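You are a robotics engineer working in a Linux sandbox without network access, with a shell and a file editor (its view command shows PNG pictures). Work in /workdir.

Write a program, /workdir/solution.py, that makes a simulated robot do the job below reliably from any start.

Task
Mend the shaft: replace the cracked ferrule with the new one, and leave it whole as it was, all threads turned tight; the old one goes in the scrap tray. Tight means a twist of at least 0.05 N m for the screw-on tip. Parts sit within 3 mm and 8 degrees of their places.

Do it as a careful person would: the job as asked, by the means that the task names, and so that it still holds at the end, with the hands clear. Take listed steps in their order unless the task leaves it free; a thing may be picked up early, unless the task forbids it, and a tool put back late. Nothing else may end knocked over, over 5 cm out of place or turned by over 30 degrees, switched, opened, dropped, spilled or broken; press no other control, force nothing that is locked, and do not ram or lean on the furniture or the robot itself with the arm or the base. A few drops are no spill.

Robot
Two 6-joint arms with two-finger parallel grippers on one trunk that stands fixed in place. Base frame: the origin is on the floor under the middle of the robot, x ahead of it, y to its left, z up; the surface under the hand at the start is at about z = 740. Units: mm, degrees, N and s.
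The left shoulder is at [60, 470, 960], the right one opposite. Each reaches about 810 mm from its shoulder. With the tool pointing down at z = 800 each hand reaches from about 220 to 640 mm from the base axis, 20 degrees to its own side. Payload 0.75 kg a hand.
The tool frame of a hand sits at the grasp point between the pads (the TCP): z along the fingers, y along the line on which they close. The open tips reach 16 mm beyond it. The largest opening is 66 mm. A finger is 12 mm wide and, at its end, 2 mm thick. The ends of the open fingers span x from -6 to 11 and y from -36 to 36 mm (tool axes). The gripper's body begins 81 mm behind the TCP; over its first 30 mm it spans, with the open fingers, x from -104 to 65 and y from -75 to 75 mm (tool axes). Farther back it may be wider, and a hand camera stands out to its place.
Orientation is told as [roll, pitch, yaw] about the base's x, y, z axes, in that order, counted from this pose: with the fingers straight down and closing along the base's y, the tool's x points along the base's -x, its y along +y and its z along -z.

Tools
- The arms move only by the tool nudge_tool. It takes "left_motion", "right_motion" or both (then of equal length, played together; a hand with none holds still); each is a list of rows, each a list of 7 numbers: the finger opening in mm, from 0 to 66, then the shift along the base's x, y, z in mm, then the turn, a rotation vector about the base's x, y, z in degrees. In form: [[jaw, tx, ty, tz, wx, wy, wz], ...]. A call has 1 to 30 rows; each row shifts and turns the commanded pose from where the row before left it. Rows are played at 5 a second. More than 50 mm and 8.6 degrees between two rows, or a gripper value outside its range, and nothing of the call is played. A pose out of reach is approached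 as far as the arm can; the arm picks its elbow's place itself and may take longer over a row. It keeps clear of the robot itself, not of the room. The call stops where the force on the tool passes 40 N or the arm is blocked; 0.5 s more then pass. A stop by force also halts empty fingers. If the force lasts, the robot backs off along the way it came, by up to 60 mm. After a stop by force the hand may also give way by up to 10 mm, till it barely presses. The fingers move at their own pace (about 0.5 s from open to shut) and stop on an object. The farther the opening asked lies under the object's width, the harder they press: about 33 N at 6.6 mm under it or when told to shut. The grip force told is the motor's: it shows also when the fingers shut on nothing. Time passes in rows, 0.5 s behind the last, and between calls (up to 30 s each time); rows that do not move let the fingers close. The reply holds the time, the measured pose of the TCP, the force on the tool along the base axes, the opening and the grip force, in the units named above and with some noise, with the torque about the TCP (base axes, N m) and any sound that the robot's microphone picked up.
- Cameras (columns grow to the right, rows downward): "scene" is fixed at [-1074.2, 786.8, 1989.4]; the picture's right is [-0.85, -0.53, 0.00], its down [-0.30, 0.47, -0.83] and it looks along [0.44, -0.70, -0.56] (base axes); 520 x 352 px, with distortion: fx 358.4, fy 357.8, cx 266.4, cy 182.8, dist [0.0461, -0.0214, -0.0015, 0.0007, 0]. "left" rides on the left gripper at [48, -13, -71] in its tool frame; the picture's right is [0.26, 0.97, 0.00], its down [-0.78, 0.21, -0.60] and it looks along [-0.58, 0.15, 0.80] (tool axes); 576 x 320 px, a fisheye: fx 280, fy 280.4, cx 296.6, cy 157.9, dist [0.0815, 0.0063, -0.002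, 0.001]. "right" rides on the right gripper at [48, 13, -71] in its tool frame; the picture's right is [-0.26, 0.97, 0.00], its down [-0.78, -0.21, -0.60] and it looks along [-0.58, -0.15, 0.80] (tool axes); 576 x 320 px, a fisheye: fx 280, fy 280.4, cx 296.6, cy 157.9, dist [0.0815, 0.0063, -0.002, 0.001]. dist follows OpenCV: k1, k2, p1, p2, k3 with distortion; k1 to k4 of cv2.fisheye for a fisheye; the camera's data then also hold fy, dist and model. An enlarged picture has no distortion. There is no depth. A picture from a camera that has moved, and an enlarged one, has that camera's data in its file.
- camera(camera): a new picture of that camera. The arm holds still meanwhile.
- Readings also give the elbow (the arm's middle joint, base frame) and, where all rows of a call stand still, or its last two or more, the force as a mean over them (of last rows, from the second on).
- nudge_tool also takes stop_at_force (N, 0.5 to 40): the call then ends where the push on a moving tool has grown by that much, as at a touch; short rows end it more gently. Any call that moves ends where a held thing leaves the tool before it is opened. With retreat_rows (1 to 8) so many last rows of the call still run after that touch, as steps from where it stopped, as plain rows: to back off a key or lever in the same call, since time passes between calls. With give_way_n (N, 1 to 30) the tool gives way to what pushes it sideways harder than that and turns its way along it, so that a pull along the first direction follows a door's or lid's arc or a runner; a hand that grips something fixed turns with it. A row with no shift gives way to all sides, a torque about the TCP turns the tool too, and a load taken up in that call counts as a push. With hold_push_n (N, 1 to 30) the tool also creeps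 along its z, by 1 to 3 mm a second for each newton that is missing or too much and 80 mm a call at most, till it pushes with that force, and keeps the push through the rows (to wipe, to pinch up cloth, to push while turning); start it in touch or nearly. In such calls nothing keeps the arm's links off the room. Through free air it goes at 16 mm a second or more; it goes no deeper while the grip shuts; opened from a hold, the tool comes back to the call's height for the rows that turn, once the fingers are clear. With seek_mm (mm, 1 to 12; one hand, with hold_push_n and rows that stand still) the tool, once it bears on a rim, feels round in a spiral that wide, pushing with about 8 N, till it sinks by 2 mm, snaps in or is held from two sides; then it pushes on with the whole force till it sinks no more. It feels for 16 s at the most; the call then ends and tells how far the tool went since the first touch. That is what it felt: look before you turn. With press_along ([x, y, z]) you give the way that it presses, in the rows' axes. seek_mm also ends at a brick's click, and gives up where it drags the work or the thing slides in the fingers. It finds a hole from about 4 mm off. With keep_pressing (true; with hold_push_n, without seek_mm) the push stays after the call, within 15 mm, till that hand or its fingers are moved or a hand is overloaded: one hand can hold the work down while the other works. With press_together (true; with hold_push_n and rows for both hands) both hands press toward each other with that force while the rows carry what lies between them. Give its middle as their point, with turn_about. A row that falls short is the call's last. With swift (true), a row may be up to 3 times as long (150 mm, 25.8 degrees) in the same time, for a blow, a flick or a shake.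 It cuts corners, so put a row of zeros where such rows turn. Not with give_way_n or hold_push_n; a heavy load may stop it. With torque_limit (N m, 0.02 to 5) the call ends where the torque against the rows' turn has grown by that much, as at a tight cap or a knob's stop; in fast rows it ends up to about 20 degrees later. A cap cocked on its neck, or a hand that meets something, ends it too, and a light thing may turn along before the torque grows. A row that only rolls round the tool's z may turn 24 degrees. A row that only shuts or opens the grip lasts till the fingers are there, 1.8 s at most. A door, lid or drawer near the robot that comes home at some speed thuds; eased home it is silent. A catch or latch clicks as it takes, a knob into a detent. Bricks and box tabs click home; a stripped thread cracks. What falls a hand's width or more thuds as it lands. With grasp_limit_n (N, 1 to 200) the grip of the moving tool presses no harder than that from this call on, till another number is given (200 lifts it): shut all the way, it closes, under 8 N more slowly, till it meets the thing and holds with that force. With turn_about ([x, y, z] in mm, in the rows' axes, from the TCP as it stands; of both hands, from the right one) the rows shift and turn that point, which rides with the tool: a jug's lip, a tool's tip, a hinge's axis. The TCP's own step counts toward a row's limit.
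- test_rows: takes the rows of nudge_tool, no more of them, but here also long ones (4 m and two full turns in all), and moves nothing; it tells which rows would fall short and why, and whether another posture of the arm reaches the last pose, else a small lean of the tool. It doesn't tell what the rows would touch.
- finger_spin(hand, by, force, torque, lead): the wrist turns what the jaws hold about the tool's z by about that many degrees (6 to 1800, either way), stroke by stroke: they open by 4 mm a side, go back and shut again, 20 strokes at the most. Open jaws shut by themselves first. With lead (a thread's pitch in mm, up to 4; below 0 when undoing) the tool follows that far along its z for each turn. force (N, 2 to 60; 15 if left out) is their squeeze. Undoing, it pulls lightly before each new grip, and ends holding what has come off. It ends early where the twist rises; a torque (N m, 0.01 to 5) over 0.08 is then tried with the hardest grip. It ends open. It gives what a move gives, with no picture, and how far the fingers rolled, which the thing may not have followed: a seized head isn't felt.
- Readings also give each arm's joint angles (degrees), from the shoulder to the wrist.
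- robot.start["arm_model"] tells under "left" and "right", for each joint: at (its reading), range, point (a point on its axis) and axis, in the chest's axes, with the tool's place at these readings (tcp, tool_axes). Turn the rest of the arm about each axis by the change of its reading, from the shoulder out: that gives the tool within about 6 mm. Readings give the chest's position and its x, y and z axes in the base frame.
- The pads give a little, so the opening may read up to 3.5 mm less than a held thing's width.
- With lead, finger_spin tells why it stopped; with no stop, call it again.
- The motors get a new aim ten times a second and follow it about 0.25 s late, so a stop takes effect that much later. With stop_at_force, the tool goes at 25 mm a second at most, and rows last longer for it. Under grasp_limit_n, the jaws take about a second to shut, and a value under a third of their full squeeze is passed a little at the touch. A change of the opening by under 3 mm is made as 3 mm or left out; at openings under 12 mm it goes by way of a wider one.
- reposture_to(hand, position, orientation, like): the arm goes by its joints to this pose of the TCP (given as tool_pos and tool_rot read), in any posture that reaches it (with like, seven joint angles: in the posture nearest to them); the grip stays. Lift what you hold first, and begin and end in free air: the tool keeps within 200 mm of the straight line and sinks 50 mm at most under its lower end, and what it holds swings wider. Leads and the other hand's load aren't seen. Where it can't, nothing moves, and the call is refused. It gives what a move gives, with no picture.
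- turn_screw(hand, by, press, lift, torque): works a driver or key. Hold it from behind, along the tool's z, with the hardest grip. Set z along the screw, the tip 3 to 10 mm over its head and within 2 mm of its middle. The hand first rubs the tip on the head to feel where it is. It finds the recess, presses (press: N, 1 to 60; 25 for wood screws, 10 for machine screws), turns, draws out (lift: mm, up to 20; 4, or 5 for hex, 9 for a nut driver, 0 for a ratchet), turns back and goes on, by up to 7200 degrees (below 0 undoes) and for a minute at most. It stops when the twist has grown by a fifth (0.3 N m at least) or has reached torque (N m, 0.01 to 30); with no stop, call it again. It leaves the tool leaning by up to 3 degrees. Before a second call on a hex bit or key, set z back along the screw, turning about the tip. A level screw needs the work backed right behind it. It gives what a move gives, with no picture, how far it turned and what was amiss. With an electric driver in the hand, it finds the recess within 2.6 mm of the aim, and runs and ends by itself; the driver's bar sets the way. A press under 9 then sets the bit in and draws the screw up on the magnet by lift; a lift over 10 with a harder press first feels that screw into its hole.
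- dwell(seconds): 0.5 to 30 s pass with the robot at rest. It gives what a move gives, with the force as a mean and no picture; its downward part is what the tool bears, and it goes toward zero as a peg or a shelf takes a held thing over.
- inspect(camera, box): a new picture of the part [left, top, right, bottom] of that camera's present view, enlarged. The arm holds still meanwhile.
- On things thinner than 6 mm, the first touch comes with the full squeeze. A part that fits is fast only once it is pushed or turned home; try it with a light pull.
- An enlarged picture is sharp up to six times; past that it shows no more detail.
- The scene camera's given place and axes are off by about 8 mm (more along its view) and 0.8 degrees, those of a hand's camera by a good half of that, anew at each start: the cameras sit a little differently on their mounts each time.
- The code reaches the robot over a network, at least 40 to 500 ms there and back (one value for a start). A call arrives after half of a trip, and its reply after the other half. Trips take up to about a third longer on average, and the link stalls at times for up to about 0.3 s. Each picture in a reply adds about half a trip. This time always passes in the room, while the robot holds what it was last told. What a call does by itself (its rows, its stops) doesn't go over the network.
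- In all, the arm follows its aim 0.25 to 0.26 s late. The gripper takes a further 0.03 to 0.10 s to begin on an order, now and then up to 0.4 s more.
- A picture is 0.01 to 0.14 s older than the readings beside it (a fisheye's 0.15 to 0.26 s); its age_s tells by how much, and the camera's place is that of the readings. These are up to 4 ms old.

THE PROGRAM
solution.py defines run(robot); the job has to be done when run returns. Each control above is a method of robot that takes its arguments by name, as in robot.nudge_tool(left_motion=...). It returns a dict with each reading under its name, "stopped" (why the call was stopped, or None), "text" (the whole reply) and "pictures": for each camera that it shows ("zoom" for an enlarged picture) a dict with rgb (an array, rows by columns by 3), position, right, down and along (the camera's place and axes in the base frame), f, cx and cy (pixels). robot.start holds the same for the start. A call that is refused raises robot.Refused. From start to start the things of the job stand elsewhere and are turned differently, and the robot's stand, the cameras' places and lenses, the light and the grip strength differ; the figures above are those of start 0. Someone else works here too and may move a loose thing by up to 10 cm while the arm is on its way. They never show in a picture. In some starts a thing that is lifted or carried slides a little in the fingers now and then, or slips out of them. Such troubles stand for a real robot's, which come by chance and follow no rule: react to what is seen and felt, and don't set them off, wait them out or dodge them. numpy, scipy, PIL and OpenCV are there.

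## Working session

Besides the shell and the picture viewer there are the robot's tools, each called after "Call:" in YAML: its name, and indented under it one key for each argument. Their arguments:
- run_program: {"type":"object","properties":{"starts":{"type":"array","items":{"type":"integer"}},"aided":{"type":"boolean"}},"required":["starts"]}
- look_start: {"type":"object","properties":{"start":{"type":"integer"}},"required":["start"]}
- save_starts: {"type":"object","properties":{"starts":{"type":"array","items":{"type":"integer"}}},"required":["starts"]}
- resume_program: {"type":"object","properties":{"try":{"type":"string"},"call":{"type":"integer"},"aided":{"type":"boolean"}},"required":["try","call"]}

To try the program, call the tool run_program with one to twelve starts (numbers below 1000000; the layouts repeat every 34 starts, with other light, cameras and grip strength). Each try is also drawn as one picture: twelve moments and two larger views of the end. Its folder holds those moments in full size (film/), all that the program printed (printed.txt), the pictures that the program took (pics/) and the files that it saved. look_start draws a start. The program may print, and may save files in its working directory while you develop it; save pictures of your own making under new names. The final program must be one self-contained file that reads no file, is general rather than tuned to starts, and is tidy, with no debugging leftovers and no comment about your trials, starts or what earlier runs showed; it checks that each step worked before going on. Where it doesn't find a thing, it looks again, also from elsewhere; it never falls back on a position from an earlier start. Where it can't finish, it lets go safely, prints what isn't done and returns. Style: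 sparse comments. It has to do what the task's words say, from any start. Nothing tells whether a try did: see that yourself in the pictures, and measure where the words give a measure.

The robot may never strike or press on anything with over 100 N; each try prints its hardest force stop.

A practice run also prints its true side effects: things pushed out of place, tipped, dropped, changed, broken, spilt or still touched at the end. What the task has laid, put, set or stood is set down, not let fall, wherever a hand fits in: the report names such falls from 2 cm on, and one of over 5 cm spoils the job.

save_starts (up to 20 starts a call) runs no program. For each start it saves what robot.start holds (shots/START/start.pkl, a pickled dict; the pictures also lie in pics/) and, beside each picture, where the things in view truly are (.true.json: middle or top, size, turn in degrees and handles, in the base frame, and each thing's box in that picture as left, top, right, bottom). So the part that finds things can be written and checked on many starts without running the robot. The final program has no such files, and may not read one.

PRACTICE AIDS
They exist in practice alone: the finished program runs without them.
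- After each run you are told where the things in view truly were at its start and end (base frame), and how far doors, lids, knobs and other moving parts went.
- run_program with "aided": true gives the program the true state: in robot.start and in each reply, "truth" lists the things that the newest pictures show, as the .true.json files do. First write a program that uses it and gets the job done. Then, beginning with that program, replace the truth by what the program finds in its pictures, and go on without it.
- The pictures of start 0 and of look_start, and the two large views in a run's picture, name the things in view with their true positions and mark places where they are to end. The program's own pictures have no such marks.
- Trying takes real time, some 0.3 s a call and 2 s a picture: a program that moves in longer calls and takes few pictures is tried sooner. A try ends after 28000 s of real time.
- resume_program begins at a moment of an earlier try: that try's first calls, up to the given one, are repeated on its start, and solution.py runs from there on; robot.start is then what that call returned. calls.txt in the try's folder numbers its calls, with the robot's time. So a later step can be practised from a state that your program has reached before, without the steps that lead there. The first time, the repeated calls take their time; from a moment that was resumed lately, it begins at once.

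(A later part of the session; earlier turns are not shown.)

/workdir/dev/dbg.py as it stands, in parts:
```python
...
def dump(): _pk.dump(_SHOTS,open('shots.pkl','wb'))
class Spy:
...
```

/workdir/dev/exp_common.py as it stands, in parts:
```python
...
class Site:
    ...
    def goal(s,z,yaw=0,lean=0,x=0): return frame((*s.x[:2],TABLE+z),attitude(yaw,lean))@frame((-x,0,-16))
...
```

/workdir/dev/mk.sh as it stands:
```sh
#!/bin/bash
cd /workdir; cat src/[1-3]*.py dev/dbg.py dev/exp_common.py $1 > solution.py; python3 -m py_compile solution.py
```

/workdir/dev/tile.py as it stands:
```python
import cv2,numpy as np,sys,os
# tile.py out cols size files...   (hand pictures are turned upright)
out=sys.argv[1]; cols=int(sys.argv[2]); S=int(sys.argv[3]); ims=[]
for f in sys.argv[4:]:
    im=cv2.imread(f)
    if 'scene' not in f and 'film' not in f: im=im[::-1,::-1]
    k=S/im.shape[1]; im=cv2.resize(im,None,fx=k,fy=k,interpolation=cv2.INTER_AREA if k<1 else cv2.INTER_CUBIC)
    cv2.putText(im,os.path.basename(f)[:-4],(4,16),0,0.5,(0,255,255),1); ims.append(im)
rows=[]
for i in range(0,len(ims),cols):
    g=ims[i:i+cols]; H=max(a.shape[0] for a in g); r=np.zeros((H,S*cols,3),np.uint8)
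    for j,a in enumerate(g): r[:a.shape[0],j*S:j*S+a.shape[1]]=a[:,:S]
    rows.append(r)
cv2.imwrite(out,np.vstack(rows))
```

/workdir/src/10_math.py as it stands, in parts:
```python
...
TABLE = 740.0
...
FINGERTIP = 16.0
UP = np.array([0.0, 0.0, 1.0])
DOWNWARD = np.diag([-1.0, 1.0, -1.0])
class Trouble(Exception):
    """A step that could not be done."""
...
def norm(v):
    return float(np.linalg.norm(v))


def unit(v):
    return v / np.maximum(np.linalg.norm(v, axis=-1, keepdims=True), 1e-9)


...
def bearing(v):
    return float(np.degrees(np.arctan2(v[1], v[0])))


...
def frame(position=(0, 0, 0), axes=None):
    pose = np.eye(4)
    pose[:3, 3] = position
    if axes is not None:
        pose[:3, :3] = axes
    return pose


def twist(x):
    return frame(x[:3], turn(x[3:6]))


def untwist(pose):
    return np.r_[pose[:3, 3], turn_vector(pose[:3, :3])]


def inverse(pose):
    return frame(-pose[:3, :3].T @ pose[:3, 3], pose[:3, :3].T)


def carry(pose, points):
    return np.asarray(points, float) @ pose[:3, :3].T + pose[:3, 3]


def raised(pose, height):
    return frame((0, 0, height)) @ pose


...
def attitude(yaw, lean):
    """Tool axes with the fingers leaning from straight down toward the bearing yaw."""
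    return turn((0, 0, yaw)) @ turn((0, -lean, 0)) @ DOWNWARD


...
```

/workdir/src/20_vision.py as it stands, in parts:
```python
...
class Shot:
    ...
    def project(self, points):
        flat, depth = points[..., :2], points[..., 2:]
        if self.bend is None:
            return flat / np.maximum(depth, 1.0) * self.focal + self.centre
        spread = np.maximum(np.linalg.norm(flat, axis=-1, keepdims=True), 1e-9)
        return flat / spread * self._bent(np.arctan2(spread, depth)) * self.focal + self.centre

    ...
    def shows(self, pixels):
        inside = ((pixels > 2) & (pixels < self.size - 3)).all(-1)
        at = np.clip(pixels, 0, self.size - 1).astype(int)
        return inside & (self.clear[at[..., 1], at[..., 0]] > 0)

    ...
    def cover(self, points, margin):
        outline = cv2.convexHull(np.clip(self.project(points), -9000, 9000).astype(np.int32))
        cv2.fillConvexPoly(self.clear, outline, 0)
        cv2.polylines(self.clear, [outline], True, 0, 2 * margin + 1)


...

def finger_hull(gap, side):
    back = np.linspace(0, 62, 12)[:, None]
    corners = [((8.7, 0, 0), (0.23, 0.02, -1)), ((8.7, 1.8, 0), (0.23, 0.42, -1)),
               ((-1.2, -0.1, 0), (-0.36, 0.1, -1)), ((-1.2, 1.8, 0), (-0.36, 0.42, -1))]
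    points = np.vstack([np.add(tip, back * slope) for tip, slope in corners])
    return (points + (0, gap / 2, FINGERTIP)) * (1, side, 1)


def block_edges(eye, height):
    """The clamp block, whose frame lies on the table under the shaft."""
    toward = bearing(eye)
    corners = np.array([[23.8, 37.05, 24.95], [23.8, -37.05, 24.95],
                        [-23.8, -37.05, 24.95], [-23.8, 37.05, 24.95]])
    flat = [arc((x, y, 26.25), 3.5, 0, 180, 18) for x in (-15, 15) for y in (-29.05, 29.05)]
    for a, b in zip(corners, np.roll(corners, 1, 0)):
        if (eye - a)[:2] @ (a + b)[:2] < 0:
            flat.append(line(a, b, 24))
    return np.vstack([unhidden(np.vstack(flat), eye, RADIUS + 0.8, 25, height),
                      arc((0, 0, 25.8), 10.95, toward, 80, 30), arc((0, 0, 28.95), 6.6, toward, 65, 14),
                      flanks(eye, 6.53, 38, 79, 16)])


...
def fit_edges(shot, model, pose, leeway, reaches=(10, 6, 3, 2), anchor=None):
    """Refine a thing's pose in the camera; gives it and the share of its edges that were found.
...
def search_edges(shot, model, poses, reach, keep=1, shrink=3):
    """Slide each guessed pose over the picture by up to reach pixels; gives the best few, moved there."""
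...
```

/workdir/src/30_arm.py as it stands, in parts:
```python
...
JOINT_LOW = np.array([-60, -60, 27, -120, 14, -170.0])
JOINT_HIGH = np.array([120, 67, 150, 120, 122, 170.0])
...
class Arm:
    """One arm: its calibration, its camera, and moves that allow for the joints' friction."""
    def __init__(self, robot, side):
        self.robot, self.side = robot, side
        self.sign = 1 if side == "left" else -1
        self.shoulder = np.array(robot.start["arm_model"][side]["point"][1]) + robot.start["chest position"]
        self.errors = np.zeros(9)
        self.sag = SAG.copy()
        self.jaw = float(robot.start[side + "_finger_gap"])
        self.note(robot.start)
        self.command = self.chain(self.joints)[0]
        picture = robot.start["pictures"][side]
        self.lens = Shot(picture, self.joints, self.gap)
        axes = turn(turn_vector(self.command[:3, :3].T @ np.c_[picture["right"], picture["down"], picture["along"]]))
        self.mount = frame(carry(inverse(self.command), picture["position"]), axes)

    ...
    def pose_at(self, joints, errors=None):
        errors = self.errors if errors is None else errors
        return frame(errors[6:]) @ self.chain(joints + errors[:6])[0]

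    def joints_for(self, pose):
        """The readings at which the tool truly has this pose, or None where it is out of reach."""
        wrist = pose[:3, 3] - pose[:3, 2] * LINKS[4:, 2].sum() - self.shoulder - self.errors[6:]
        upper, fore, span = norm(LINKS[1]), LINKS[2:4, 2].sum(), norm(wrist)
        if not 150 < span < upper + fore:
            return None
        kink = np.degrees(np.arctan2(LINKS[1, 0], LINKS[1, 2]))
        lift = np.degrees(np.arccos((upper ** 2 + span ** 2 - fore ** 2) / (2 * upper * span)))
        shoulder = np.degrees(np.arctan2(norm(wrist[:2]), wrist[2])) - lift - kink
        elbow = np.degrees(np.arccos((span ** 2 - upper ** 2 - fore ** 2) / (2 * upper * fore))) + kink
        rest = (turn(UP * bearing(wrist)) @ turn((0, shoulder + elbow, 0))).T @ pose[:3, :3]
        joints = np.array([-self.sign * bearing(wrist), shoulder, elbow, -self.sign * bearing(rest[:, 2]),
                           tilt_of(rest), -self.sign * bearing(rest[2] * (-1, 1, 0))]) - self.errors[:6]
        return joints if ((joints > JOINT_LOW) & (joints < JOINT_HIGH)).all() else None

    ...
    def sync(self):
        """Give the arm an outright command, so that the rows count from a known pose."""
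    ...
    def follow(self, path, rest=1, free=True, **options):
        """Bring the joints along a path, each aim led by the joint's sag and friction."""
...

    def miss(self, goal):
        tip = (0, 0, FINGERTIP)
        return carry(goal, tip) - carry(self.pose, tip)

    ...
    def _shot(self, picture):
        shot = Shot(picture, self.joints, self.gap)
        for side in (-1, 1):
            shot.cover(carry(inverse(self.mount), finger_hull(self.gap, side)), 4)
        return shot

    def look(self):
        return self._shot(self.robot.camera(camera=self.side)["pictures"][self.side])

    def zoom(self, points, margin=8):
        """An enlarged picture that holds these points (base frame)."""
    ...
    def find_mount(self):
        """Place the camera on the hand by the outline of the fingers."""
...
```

View /workdir/view/m.png

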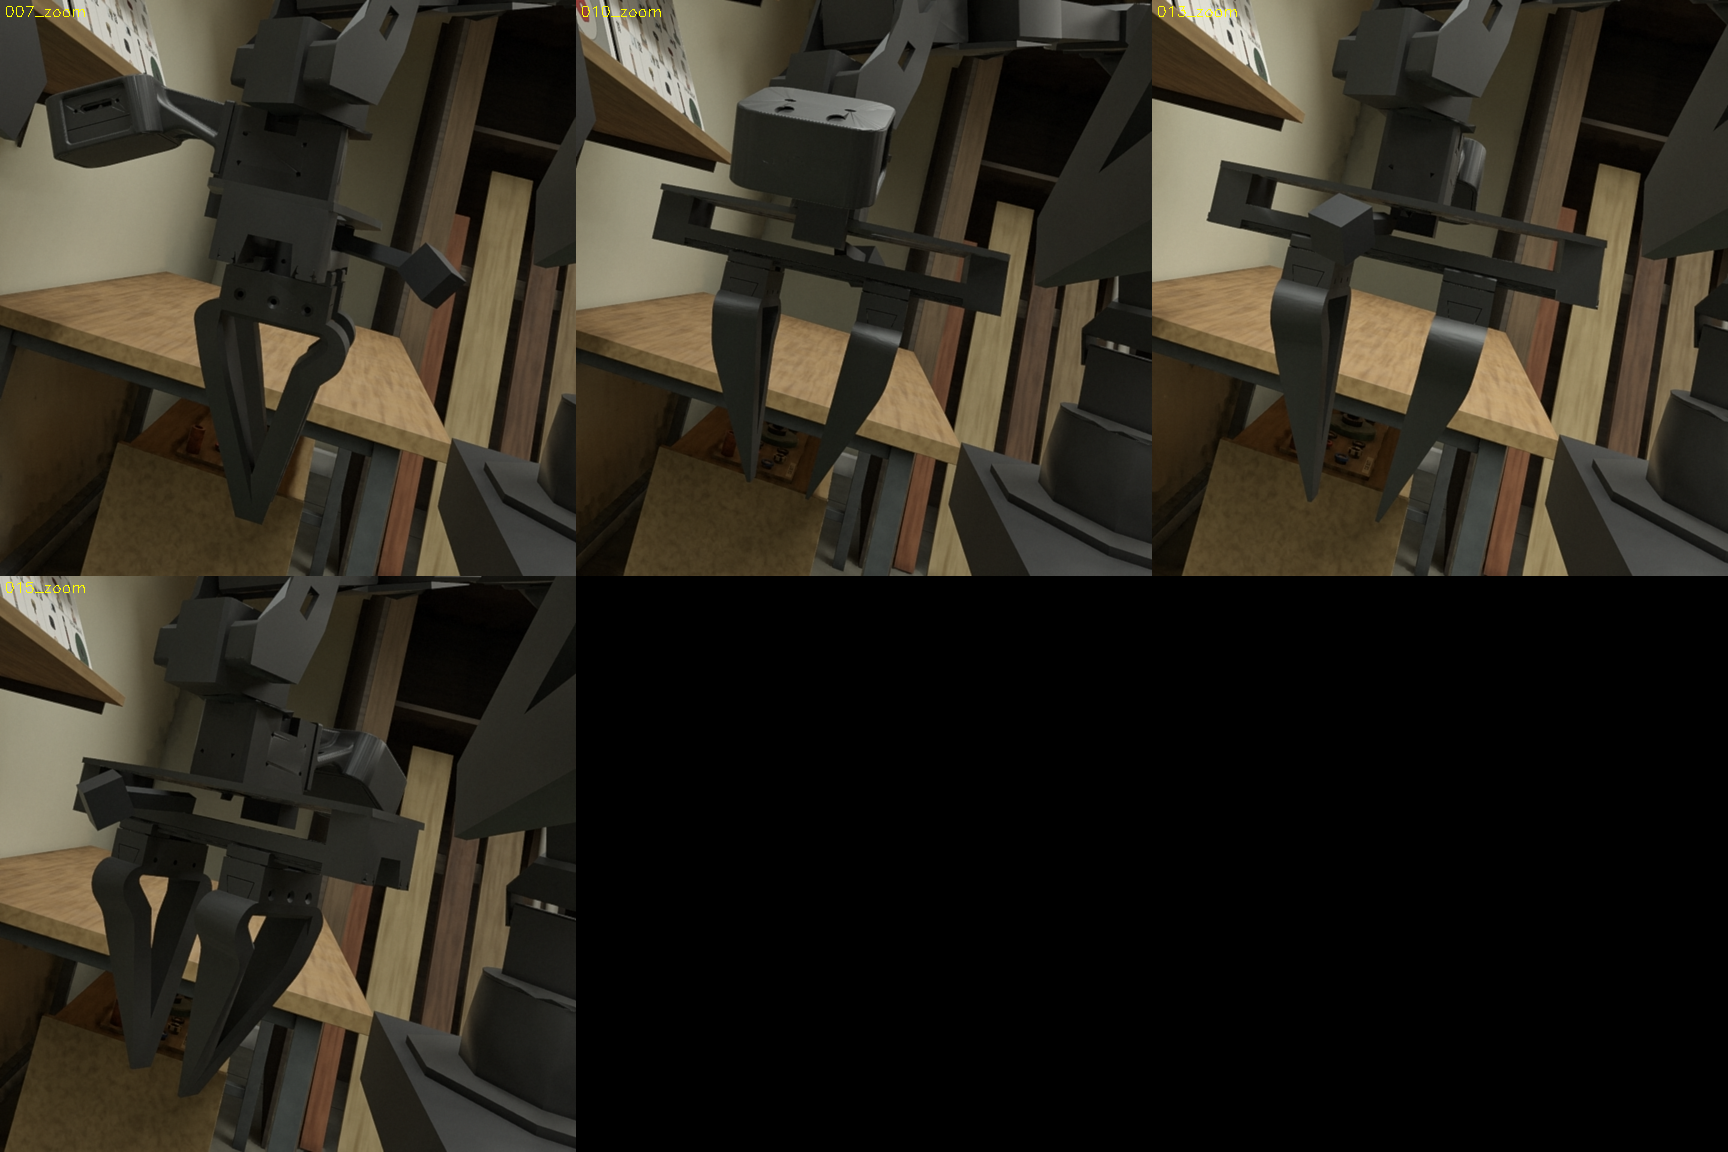

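```bash
cd /workdir && python3 - <<'E'
s=open('src/30_arm.py').read()
s=s.replace('''        self.errors = np.zeros(9)
''','''        self.errors, self.sightings = np.zeros(9), []
''')
s=s.replace('''    def miss(self''','''    def travel(self, goal):
        """Go a long way: the tool in a straight line, turning as the joints would have it."""
        start, end = self.joints, self.joints_for(goal)
        if end is None:
            raise Trouble("a place is out of the %s arm's reach" % self.side)
        origin = self.pose[:3, 3]
        count = int(max(norm(goal[:3, 3] - origin) / 25, abs(end - start).max() / 7)) + 2
        path = []
        for share in np.arange(1, count + 1) / count:
            joints = start + share * (end - start)
            straight = self.joints_for(frame(origin + share * (goal[:3, 3] - origin), self.pose_at(joints)[:3, :3]))
            path.append(joints if straight is None or abs(straight - joints).max() > 25 else straight)
        return self.follow(path, rest=2)

    def outward(self, point):
        return bearing(np.asarray(point)[:2] - self.shoulder[:2])

    def viewpoint(self, point, height, swing=0.0, least=-14):
        """A pose with the fingertips at this height whose camera looks steeply down at the point."""
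        for lean in range(least, 50, 4):
            axes = attitude(self.outward(point) + swing, lean)
            sight = axes @ (-0.25, 0.0, 1.0)
            place = UP * height - axes[:, 2] * FINGERTIP
            eye = place + axes @ self.mount[:3, 3]
            pose = frame(place + point - eye - sight * (point[2] - eye[2]) / sight[2], axes)
            if self.joints_for(pose, 4) is not None:
                return pose
        return None

    def miss(self''')
s=s.replace('def joints_for(self, pose):','def joints_for(self, pose, spare=0.0):').replace('((joints > JOINT_LOW) & (joints < JOINT_HIGH))','((joints > JOINT_LOW + spare) & (joints < JOINT_HIGH - spare))')
s=s.rstrip()+'''

    def calibrate(self, shot, seen, block):
        """Refit the joints' offsets and the shoulder's place to the views of the block."""
        self.sightings = self.sightings[:4] + self.sightings[4:][-4:] + [(shot.joints, seen)]
        top = frame((0, 0, 110))
        back = inverse(block @ top)

        def misses(errors):
            rows = [untwist(back @ self.pose_at(joints, errors) @ self.mount @ pose @ top) * (3, 3, 2, 5, 5, 5)
                    for joints, pose in self.sightings]
            rows[-1] *= (4, 4, 3, 1, 1, 1)
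            return np.r_[np.ravel(rows), errors / (20, 1.2, 1.2, 2, 2, 2, 200, 200, 4)]

        self.errors = least_squares(misses, self.errors, x_scale="jac", method="lm", max_nfev=80).x


'''
open('src/30_arm.py','w').write(s)
E
cat > dev/exp5.py <<'E'
def see(a,block,wide):
    pts=carry(block,[(x,y,25) for x in(-20,20) for y in(-33,33)]+[(x,y,122) for x in(-7,7) for y in(-7,7)])
    shot=a.zoom(pts,25 if wide else 4); G=inverse(a.eye())@block; model=full_model
    if wide:
        gs=[frame(unit(G[:3,3])*d)@G@twist([0,0,25,rx,ry,rz])@frame((0,0,-25)) for d in(-8,8) for rx in(-3,0,3) for ry in(-3,0,3) for rz in(-4,0,4)]
        T,sup=max([fit_edges(shot,model,g,[15,15,15,5,5,5],(16,12,8,5,3,2)) for g in search_edges(shot,model,gs,130,keep=4,shrink=4)],key=lambda f:f[1])
    else:
        T,sup=max([fit_edges(shot,model,g,[4,4,4,1,1,1],anchor=G) for g in [G]+search_edges(shot,model,[G],40)],key=lambda f:f[1])
    print('see',round(sup,2),untwist(inverse(G@frame((0,0,110)))@T@frame((0,0,110))))
    if sup>.6: a.calibrate(shot,T,block)
def run(robot):
    robot=Spy(robot)
    try:
        arms=[Arm(robot,s) for s in('left','right')]
        for a in arms:
            a.sync(); a.jaw=34; a.travel(frame((310,a.sign*190,1030),attitude(-20*a.sign,-14))); a.look()
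        S=robot.truth['cracked ferrule']['centre'][:2]; block=frame((*S,TABLE))
        a,b=arms if S[1]>0 else arms[::-1]
        b.travel(frame((280,b.sign*420,1060),DOWNWARD))
        top=carry(block,(0,0,70))
        a.travel(a.viewpoint(top,TABLE+165,0,10)); print(a.find_mount()); see(a,block,True)
        for sw,h,l in((50,145,20),(-50,145,20)):
            a.travel(a.viewpoint(top,TABLE+h,sw,l)); see(a,block,False)
        print(a.errors)
        for d in((-90,-130),(50,-130),(50,20),(50,170),(-90,170),(-90,20)):
            a.travel(a.viewpoint(carry(block,(*d,0)),TABLE+200)); a.look()
        F=np.array(robot.truth['new ferrule']['centre']); a.travel(a.viewpoint(F,TABLE+160)); a.zoom([F]); a.look()
        _pk.dump(robot.truth,open('truth.pkl','wb'))
    finally: dump()
E
dev/mk.sh dev/exp5.py
```

```text
(no output)
```

Call:
run_program:
  starts: [34,42,45]
  aided: true

```text
start 34: the program ran to its end; ended at 42 s after 29 calls; force stops 0; side effects: none; picture: runs/020_start34/film.png
truly, at the start (base frame, mm): new ferrule middle [288.0, 162.0, 759.0], turned 49.0 degrees; brass collar middle [428.0, 5.0, 844.0], turned -90.0 degrees; screw-on tip middle [428.0, 5.0, 854.0], turned -90.0 degrees; cracked ferrule middle [428.0, 5.0, 830.0], turned -90.0 degrees; scrap top [363.0, -125.0, 744.0], turned -48.0 degrees; scrap tray middle [363.0, -125.0, 752.0], turned -48.0 degrees; tip parts board middle [322.0, 110.0, 747.0], turned -99.0 degrees; ferrule leaflet middle [628.0, 43.0, 873.0], turned -85.0 degrees; green tip tin middle [388.0, 400.0, 749.0], turned -90.0 degrees
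truly, at the end (base frame, mm): new ferrule middle [288.0, 162.0, 759.0], turned 49.0 degrees; brass collar middle [428.0, 5.0, 844.0], turned -90.0 degrees; screw-on tip middle [428.0, 5.0, 854.0], turned -90.0 degrees; cracked ferrule middle [428.0, 5.0, 830.0], turned -90.0 degrees; scrap top [363.0, -125.0, 744.0], turned -48.0 degrees; tip parts board middle [322.0, 110.0, 747.0], turned -99.0 degrees; green tip tin middle [388.0, 400.0, 749.0], turned -90.0 degrees; scrap tray middle [363.0, -125.0, 752.0], turned -48.0 degrees; ferrule leaflet middle [628.0, 43.0, 873.0], turned -85.0 degrees; card box right front ear middle [311.0, 502.0, 741.0], turned to -0.0 degrees (shut 90.0, open 0.0); card box right side middle [402.0, 502.0, 741.0], turned to 0.0 degrees (shut 90.0, open 0.0); card box right back ear middle [489.0, 502.0, 741.0], turned to 0.0 degrees (shut 90.0, open 0.0)
truly, parts that move: card box right front ear turns from 90 (shut) to 0 (open) degrees: -0 at the start, -0 to -0 on the way, -0 at the end; card box right side turns from 90 (shut) to 0 (open) degrees: 0 at the start, 0 to 0 on the way, 0 at the end; card box right back ear turns from 90 (shut) to 0 (open) degrees: 0 at the start, 0 to 0 on the way, 0 at the end; card box right lid wing turns from 90 (shut) to 0 (open) degrees: 0 at the start, 0 to 0 on the way, 0 at the end
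True
see 0.89 [-1.65 -2.36  1.31 -0.68  0.23 -0.13]
see 0.97 [-0.01 -0.51  0.05 -0.21  0.14 -0.13]
see 0.89 [ 0.71  1.1  -0.13  0.06 -0.46  0.15]
[ 0.13 -0.96  1.05 -0.63  0.46  0.38  3.76 -3.2  -4.27]

start 42: the program ran to its end; ended at 43 s after 29 calls; force stops 0; side effects: none; picture: runs/020_start42/film.png
truly, at the start (base frame, mm): new ferrule middle [429.0, 61.0, 759.0], turned -36.0 degrees; cracked ferrule middle [428.0, -145.0, 830.0], turned -90.0 degrees; scrap top [312.0, -167.0, 744.0], turned -110.0 degrees; scrap tray middle [312.0, -167.0, 752.0], turned -110.0 degrees; tip parts board middle [378.0, 17.0, 747.0], turned -83.0 degrees; green tip tin middle [388.0, 250.0, 749.0], turned -90.0 degrees; ferrule leaflet middle [615.0, -63.0, 873.0], turned -82.0 degrees; card box right front ear middle [311.0, 352.0, 741.0], turned to -0.0 degrees (shut 90.0, open 0.0); card box right side middle [401.0, 352.0, 741.0], turned to 0.0 degrees (shut 90.0, open 0.0)
truly, at the end (base frame, mm): new ferrule middle [429.0, 61.0, 759.0], turned -36.0 degrees; brass collar middle [428.0, -145.0, 844.0], turned -90.0 degrees; cracked ferrule middle [428.0, -145.0, 830.0], turned -90.0 degrees; scrap top [312.0, -167.0, 744.0], turned -110.0 degrees; tip parts board middle [378.0, 17.0, 747.0], turned -83.0 degrees; ferrule leaflet middle [615.0, -63.0, 873.0], turned -82.0 degrees; scrap tray middle [312.0, -167.0, 752.0], turned -110.0 degrees; green tip tin middle [388.0, 250.0, 749.0], turned -90.0 degrees; card box wall top middle [288.0, 460.0, 741.0], turned to -0.0 degrees (shut 90.0, open 0.0); card box inner wall middle [264.0, 460.0, 741.0], turned to 0.0 degrees (shut 90.0, open 0.0); card box front wall middle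 [313.0, 460.0, 741.0], turned to -0.0 degrees (shut 90.0, open 0.0); card box right front ear middle [311.0, 352.0, 741.0], turned to -0.0 degrees (shut 90.0, open 0.0); card box middle [401.0, 460.0, 741.0], turned -90.0 degrees; card box right side middle [401.0, 352.0, 741.0], turned to 0.0 degrees (shut 90.0, open 0.0); card box left front ear middle [311.0, 568.0, 741.0], turned to -0.0 degrees (shut 90.0, open 0.0); card box left side middle [402.0, 568.0, 741.0], turned to 0.0 degrees (shut 90.0, open 0.0)
truly, parts that move: card box right front ear turns from 90 (shut) to 0 (open) degrees: -0 at the start, -0 to -0 on the way, -0 at the end; card box right side turns from 90 (shut) to 0 (open) degrees: 0 at the start, 0 to 0 on the way, 0 at the end; card box right back ear turns from 90 (shut) to 0 (open) degrees: 0 at the start, 0 to 0 on the way, 0 at the end; card box front wall turns from 90 (shut) to 0 (open) degrees: -0 at the start, -0 to -0 on the way, -0 at the end; card box wall top turns from 90 (shut) to 0 (open) degrees: -0 at the start, -0 to -0 on the way, -0 at the end; card box inner wall turns from 90 (shut) to 0 (open) degrees: 0 at the start, 0 to 0 on the way, 0 at the end; card box right lid wing turns from 90 (shut) to 0 (open) degrees: 0 at the start, 0 to 0 on the way, 0 at the end; card box back wall turns from 90 (shut) to 0 (open) degrees: -0 at the start, -0 to -0 on the way, -0 at the end
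True
see 0.97 [-0.34 -6.35  0.22 -0.13  2.2  -1.58]
see 0.88 [-0.33  0.18 -0.1   0.12  0.13  0.11]
see 0.97 [ 0.03  0.51  0.47  0.03  0.08 -0.01]
[ 0.44 -0.13  0.45 -1.21 -2.06 -0.72 -5.56  2.54 -0.73]

start 45: the program ran to its end; ended at 46 s after 29 calls; force stops 0; side effects: none; picture: runs/020_start45/film.png
truly, at the start (base frame, mm): new ferrule middle [397.0, 203.0, 746.0], turned 90.0 degrees; brass collar middle [378.0, -45.0, 844.0], turned -90.0 degrees; screw-on tip middle [378.0, -45.0, 854.0], turned -90.0 degrees; cracked ferrule middle [378.0, -45.0, 830.0], turned -90.0 degrees; scrap top [362.0, -182.0, 744.0], turned 112.0 degrees; scrap tray middle [362.0, -182.0, 752.0], turned 112.0 degrees; tip parts board middle [376.0, 113.0, 747.0], turned -90.0 degrees; green tip tin middle [338.0, 350.0, 749.0], turned -90.0 degrees; ferrule leaflet middle [629.0, -39.0, 873.0], turned -88.0 degrees; card box right side middle [351.0, 452.0, 741.0], turned to 0.0 degrees (shut 90.0, open 0.0)
truly, at the end (base frame, mm): new ferrule middle [397.0, 203.0, 746.0], turned 90.0 degrees; scrap top [362.0, -182.0, 744.0], turned 112.0 degrees; tip parts board middle [376.0, 113.0, 747.0], turned -90.0 degrees; green tip tin middle [338.0, 350.0, 749.0], turned -90.0 degrees; ferrule leaflet middle [629.0, -39.0, 873.0], turned -88.0 degrees; card box right front ear middle [261.0, 452.0, 741.0], turned to -0.0 degrees (shut 90.0, open 0.0); scrap tray middle [362.0, -182.0, 752.0], turned 112.0 degrees; card box right side middle [351.0, 452.0, 741.0], turned to 0.0 degrees (shut 90.0, open 0.0); card box front wall middle [263.0, 560.0, 741.0], turned to -0.0 degrees (shut 90.0, open 0.0); card box wall top middle [238.0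, 560.0, 741.0], turned to -0.0 degrees (shut 90.0, open 0.0); card box inner wall middle [214.0, 560.0, 741.0], turned to 0.0 degrees (shut 90.0, open 0.0); card box middle [352.0, 560.0, 741.0], turned -90.0 degrees; card box right back ear middle [439.0, 452.0, 741.0], turned to 0.0 degrees (shut 90.0, open 0.0); card box back wall middle [440.0, 560.0, 741.0], turned to -0.0 degrees (shut 90.0, open 0.0); card box left front ear middle [261.0, 668.0, 741.0], turned to -0.0 degrees (shut 90.0, open 0.0); card box right lid wing middle [525.0, 462.0, 741.0], turned to 0.0 degrees (shut 90.0, open 0.0)
truly, parts that move: card box right side turns from 90 (shut) to 0 (open) degrees: 0 at the start, 0 to 0 on the way, 0 at the end; card box right front ear turns from 90 (shut) to 0 (open) degrees: -0 at the start, -0 to -0 on the way, -0 at the end; card box right back ear turns from 90 (shut) to 0 (open) degrees: 0 at the start, 0 to 0 on the way, 0 at the end; card box front wall turns from 90 (shut) to 0 (open) degrees: -0 at the start, -0 to -0 on the way, -0 at the end; card box wall top turns from 90 (shut) to 0 (open) degrees: -0 at the start, -0 to -0 on the way, -0 at the end; card box inner wall turns from 90 (shut) to 0 (open) degrees: 0 at the start, 0 to 0 on the way, 0 at the end; card box back wall turns from 90 (shut) to 0 (open) degrees: -0 at the start, -0 to -0 on the way, -0 at the end; card box left front ear turns from 90 (shut) to 0 (open) degrees: -0 at the start, -0 to -0 on the way, -0 at the end
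True
see 0.98 [ 2.07  1.7  -2.19 -0.99 -2.18 -0.55]
see 0.88 [ 0.43  0.96  0.62  0.01  0.13 -0.1 ]
see 0.99 [-1.63 -0.55 -0.31  0.62 -0.23  0.26]
[  0.83   0.37  -1.05   2.08   1.35  -0.28  11.77 -11.38   0.03]
```

```bash
cd /workdir && ls runs/020_start34/pics/*.png | xargs -n1 basename | tr '\n' ' '; python3 dev/tile.py view/m.png 4 480 $(ls runs/020_start34/pics/*t.png | tail -9 | head -8) $(ls runs/020_start42/pics/*t.png | tail -5 | head -4) $(for s in 34 42 45; do ls runs/020_start$s/pics/*zoom.png | tail -1; done)
```

```text
000_left.png 000_right.png 000_scene.png 003_left.png 007_right.png 011_zoom.png 012_zoom.png 014_zoom.png 017_zoom.png 019_left.png 022_left.png 024_left.png 026_left.png 029_left.png 032_left.png 034_zoom.png 035_left.png 
```

View /workdir/view/m.png

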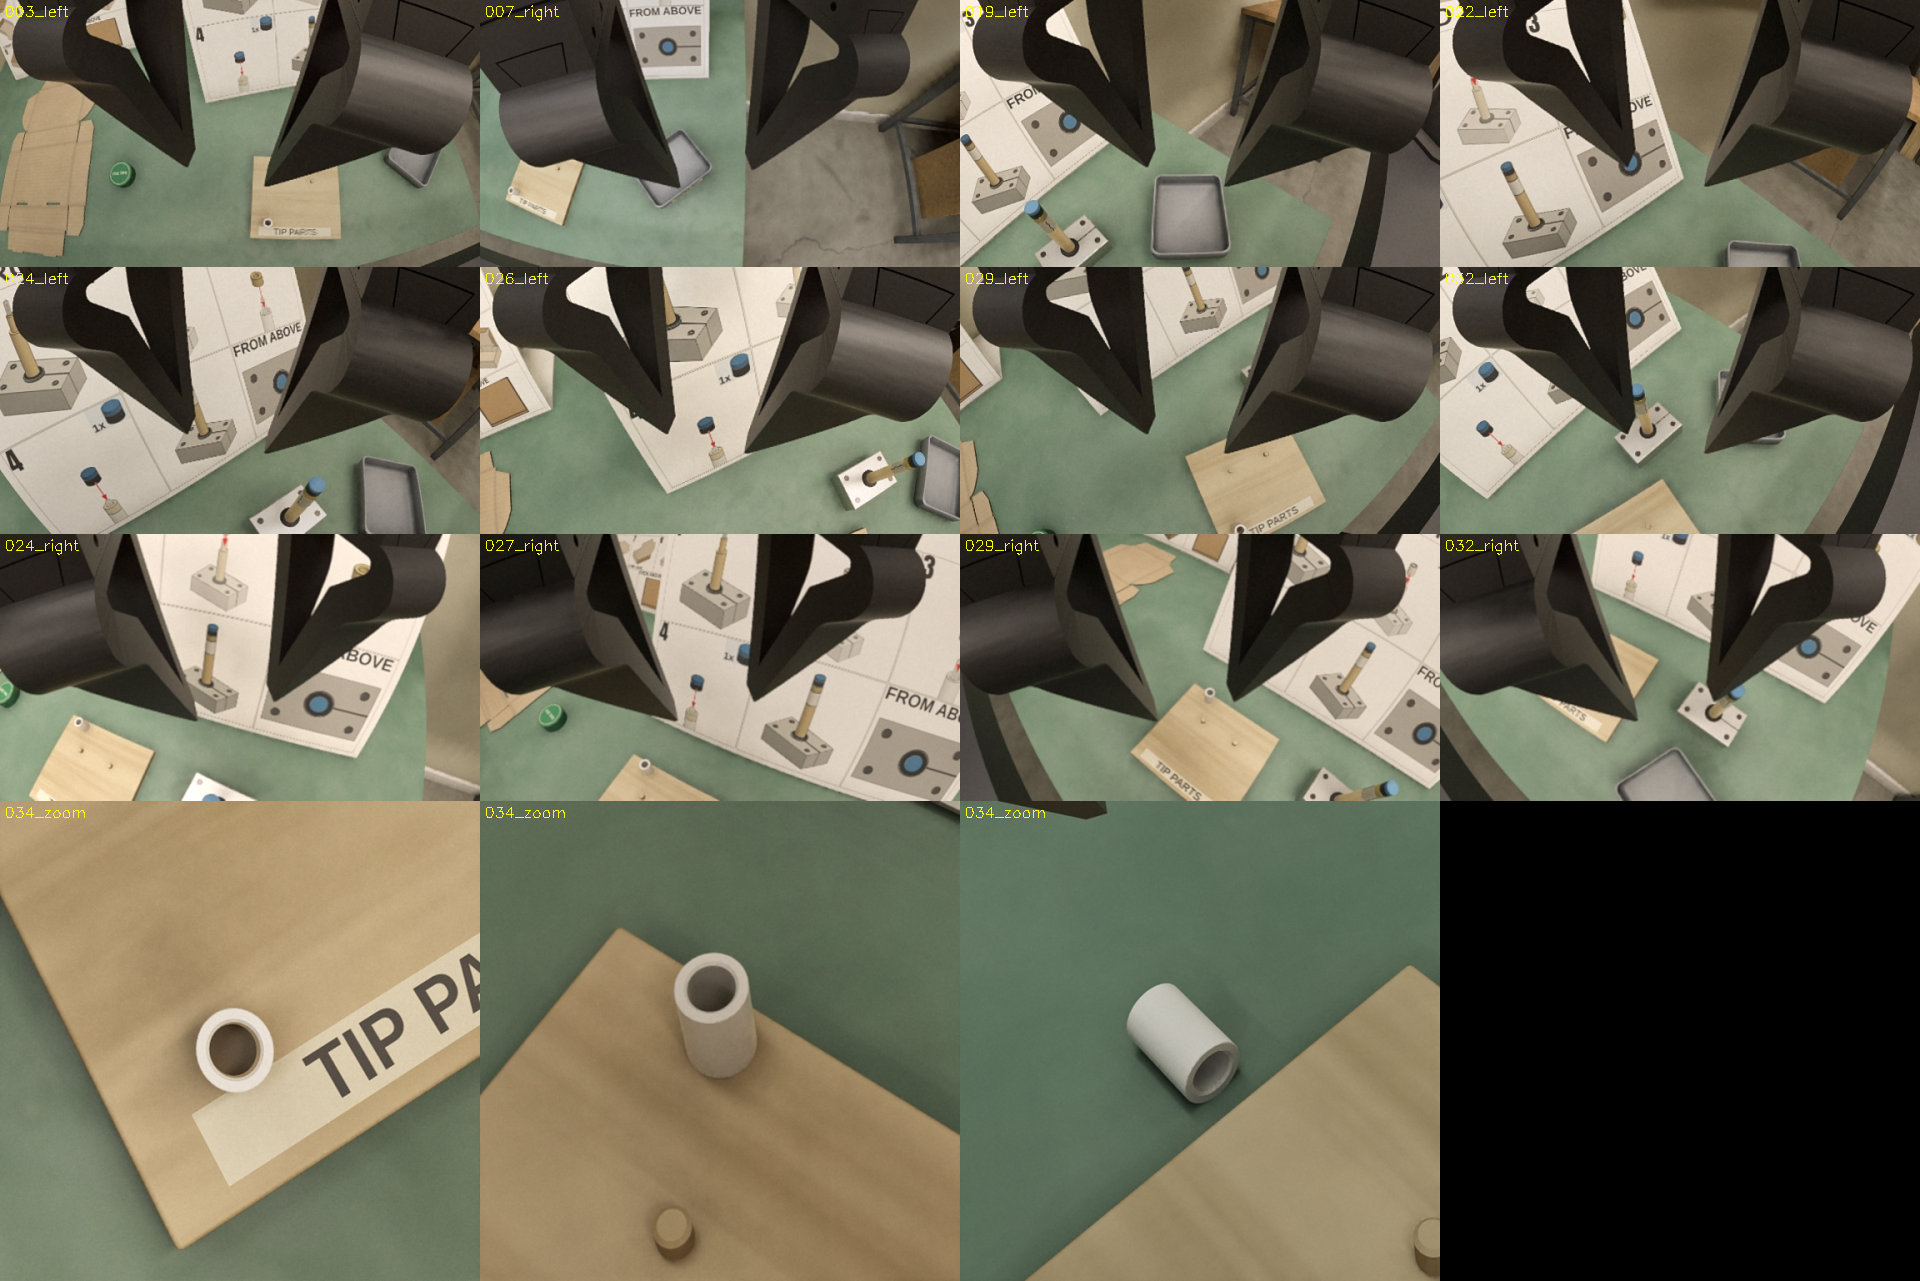

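```bash
cd /workdir && python3 - <<'E'
s=open('src/20_vision.py').read()
a=s.index('def finger_hull'); b=s.index('def block_edges')
s=s[:a]+'''def finger_hulls(gap):
    """Convex pieces of the two fingers, each given by cross-sections: z, then the ranges of x and y."""
    pieces = [[(16, -1.2, 8.7, -0.1, 1.8), (-32, -18.5, 19.8, 1.0, 22)],
              [(-30, -18, 20, 1.0, 22), (-42, -23, 28, 1.5, 25), (-54, -25, 30, 2, 26), (-62, -23, 26, 2, 26)],
              [(-60, -21, 22, 2, 26), (-81, -21, 22, 2, 26)]]
    return [np.array([(x, side * (gap / 2 + y), z) for z, *span in piece for x in span[:2] for y in span[2:]])
            for piece in pieces for side in (-1, 1)]


'''+s[b:]
open('src/20_vision.py','w').write(s)
s=open('src/30_arm.py').read()
s=s.replace('''        for side in (-1, 1):
            shot.cover(carry(inverse(self.mount), finger_hull(self.gap, side)), 4)
''','''        for hull in finger_hulls(self.gap):
            shot.cover(carry(inverse(self.mount), hull), 4)
''')
open('src/30_arm.py','w').write(s)
s=open('dev/exp5.py').read()
a=s.index("        for d in((-90,-130)"); b=s.index("        F=np.array")
s=s[:a]+'''        a.jaw=66; a.travel(raised(a.pose,40)); shot=a.look()
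        cells=carry(block,[(x,y,0) for x in range(-200,141,20) for y in range(-200,301,20)])
        def gain(eye):
            local=carry(inverse(eye),cells); return shot.shows(shot.project(local))*(eye[2,3]-TABLE)*300**2/np.linalg.norm(local,axis=1)**3
        poses=[frame((x,y,1000),attitude(a.outward((x,y))+a.sign*sw,lean)) for x in(290,360,430) for y in S[1]+np.arange(-180,241,60) for sw in(0,30,60) for lean in(-22,-6)]
        poses=[p for p in poses if a.joints_for(p,4) is not None]; G=np.array([gain(p@a.mount) for p in poses]); have=np.zeros(len(cells))
        for i in range(5):
            k=np.sqrt(np.minimum(have+G,1.5)).sum(1).argmax(); have+=G[k]; a.travel(poses[k]); a.look()
'''+s[b:]
s=s.replace("a.sync(); a.jaw=34; a.travel(frame((310,a.sign*190,1030),attitude(-20*a.sign,-14))); a.look()","a.sync(); a.travel(frame((320,a.sign*170,1020),attitude(-55*a.sign,-10))); a.look()")
s=s.replace("        a.travel(a.viewpoint(top,TABLE+165,0,10)); print(a.find_mount());","        a.jaw=40; a.travel(a.viewpoint(top,TABLE+175,0,6)); print(a.find_mount()); a.look();")
s=s.replace("    print('see',round(sup,2),untwist(inverse(G@frame((0,0,110)))@T@frame((0,0,110))))","    print(round(sup,2),end=' ')").replace("        print(a.errors)\n","")
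open('dev/exp5.py','w').write(s)
E
dev/mk.sh dev/exp5.py
```

```text
(no output)
```

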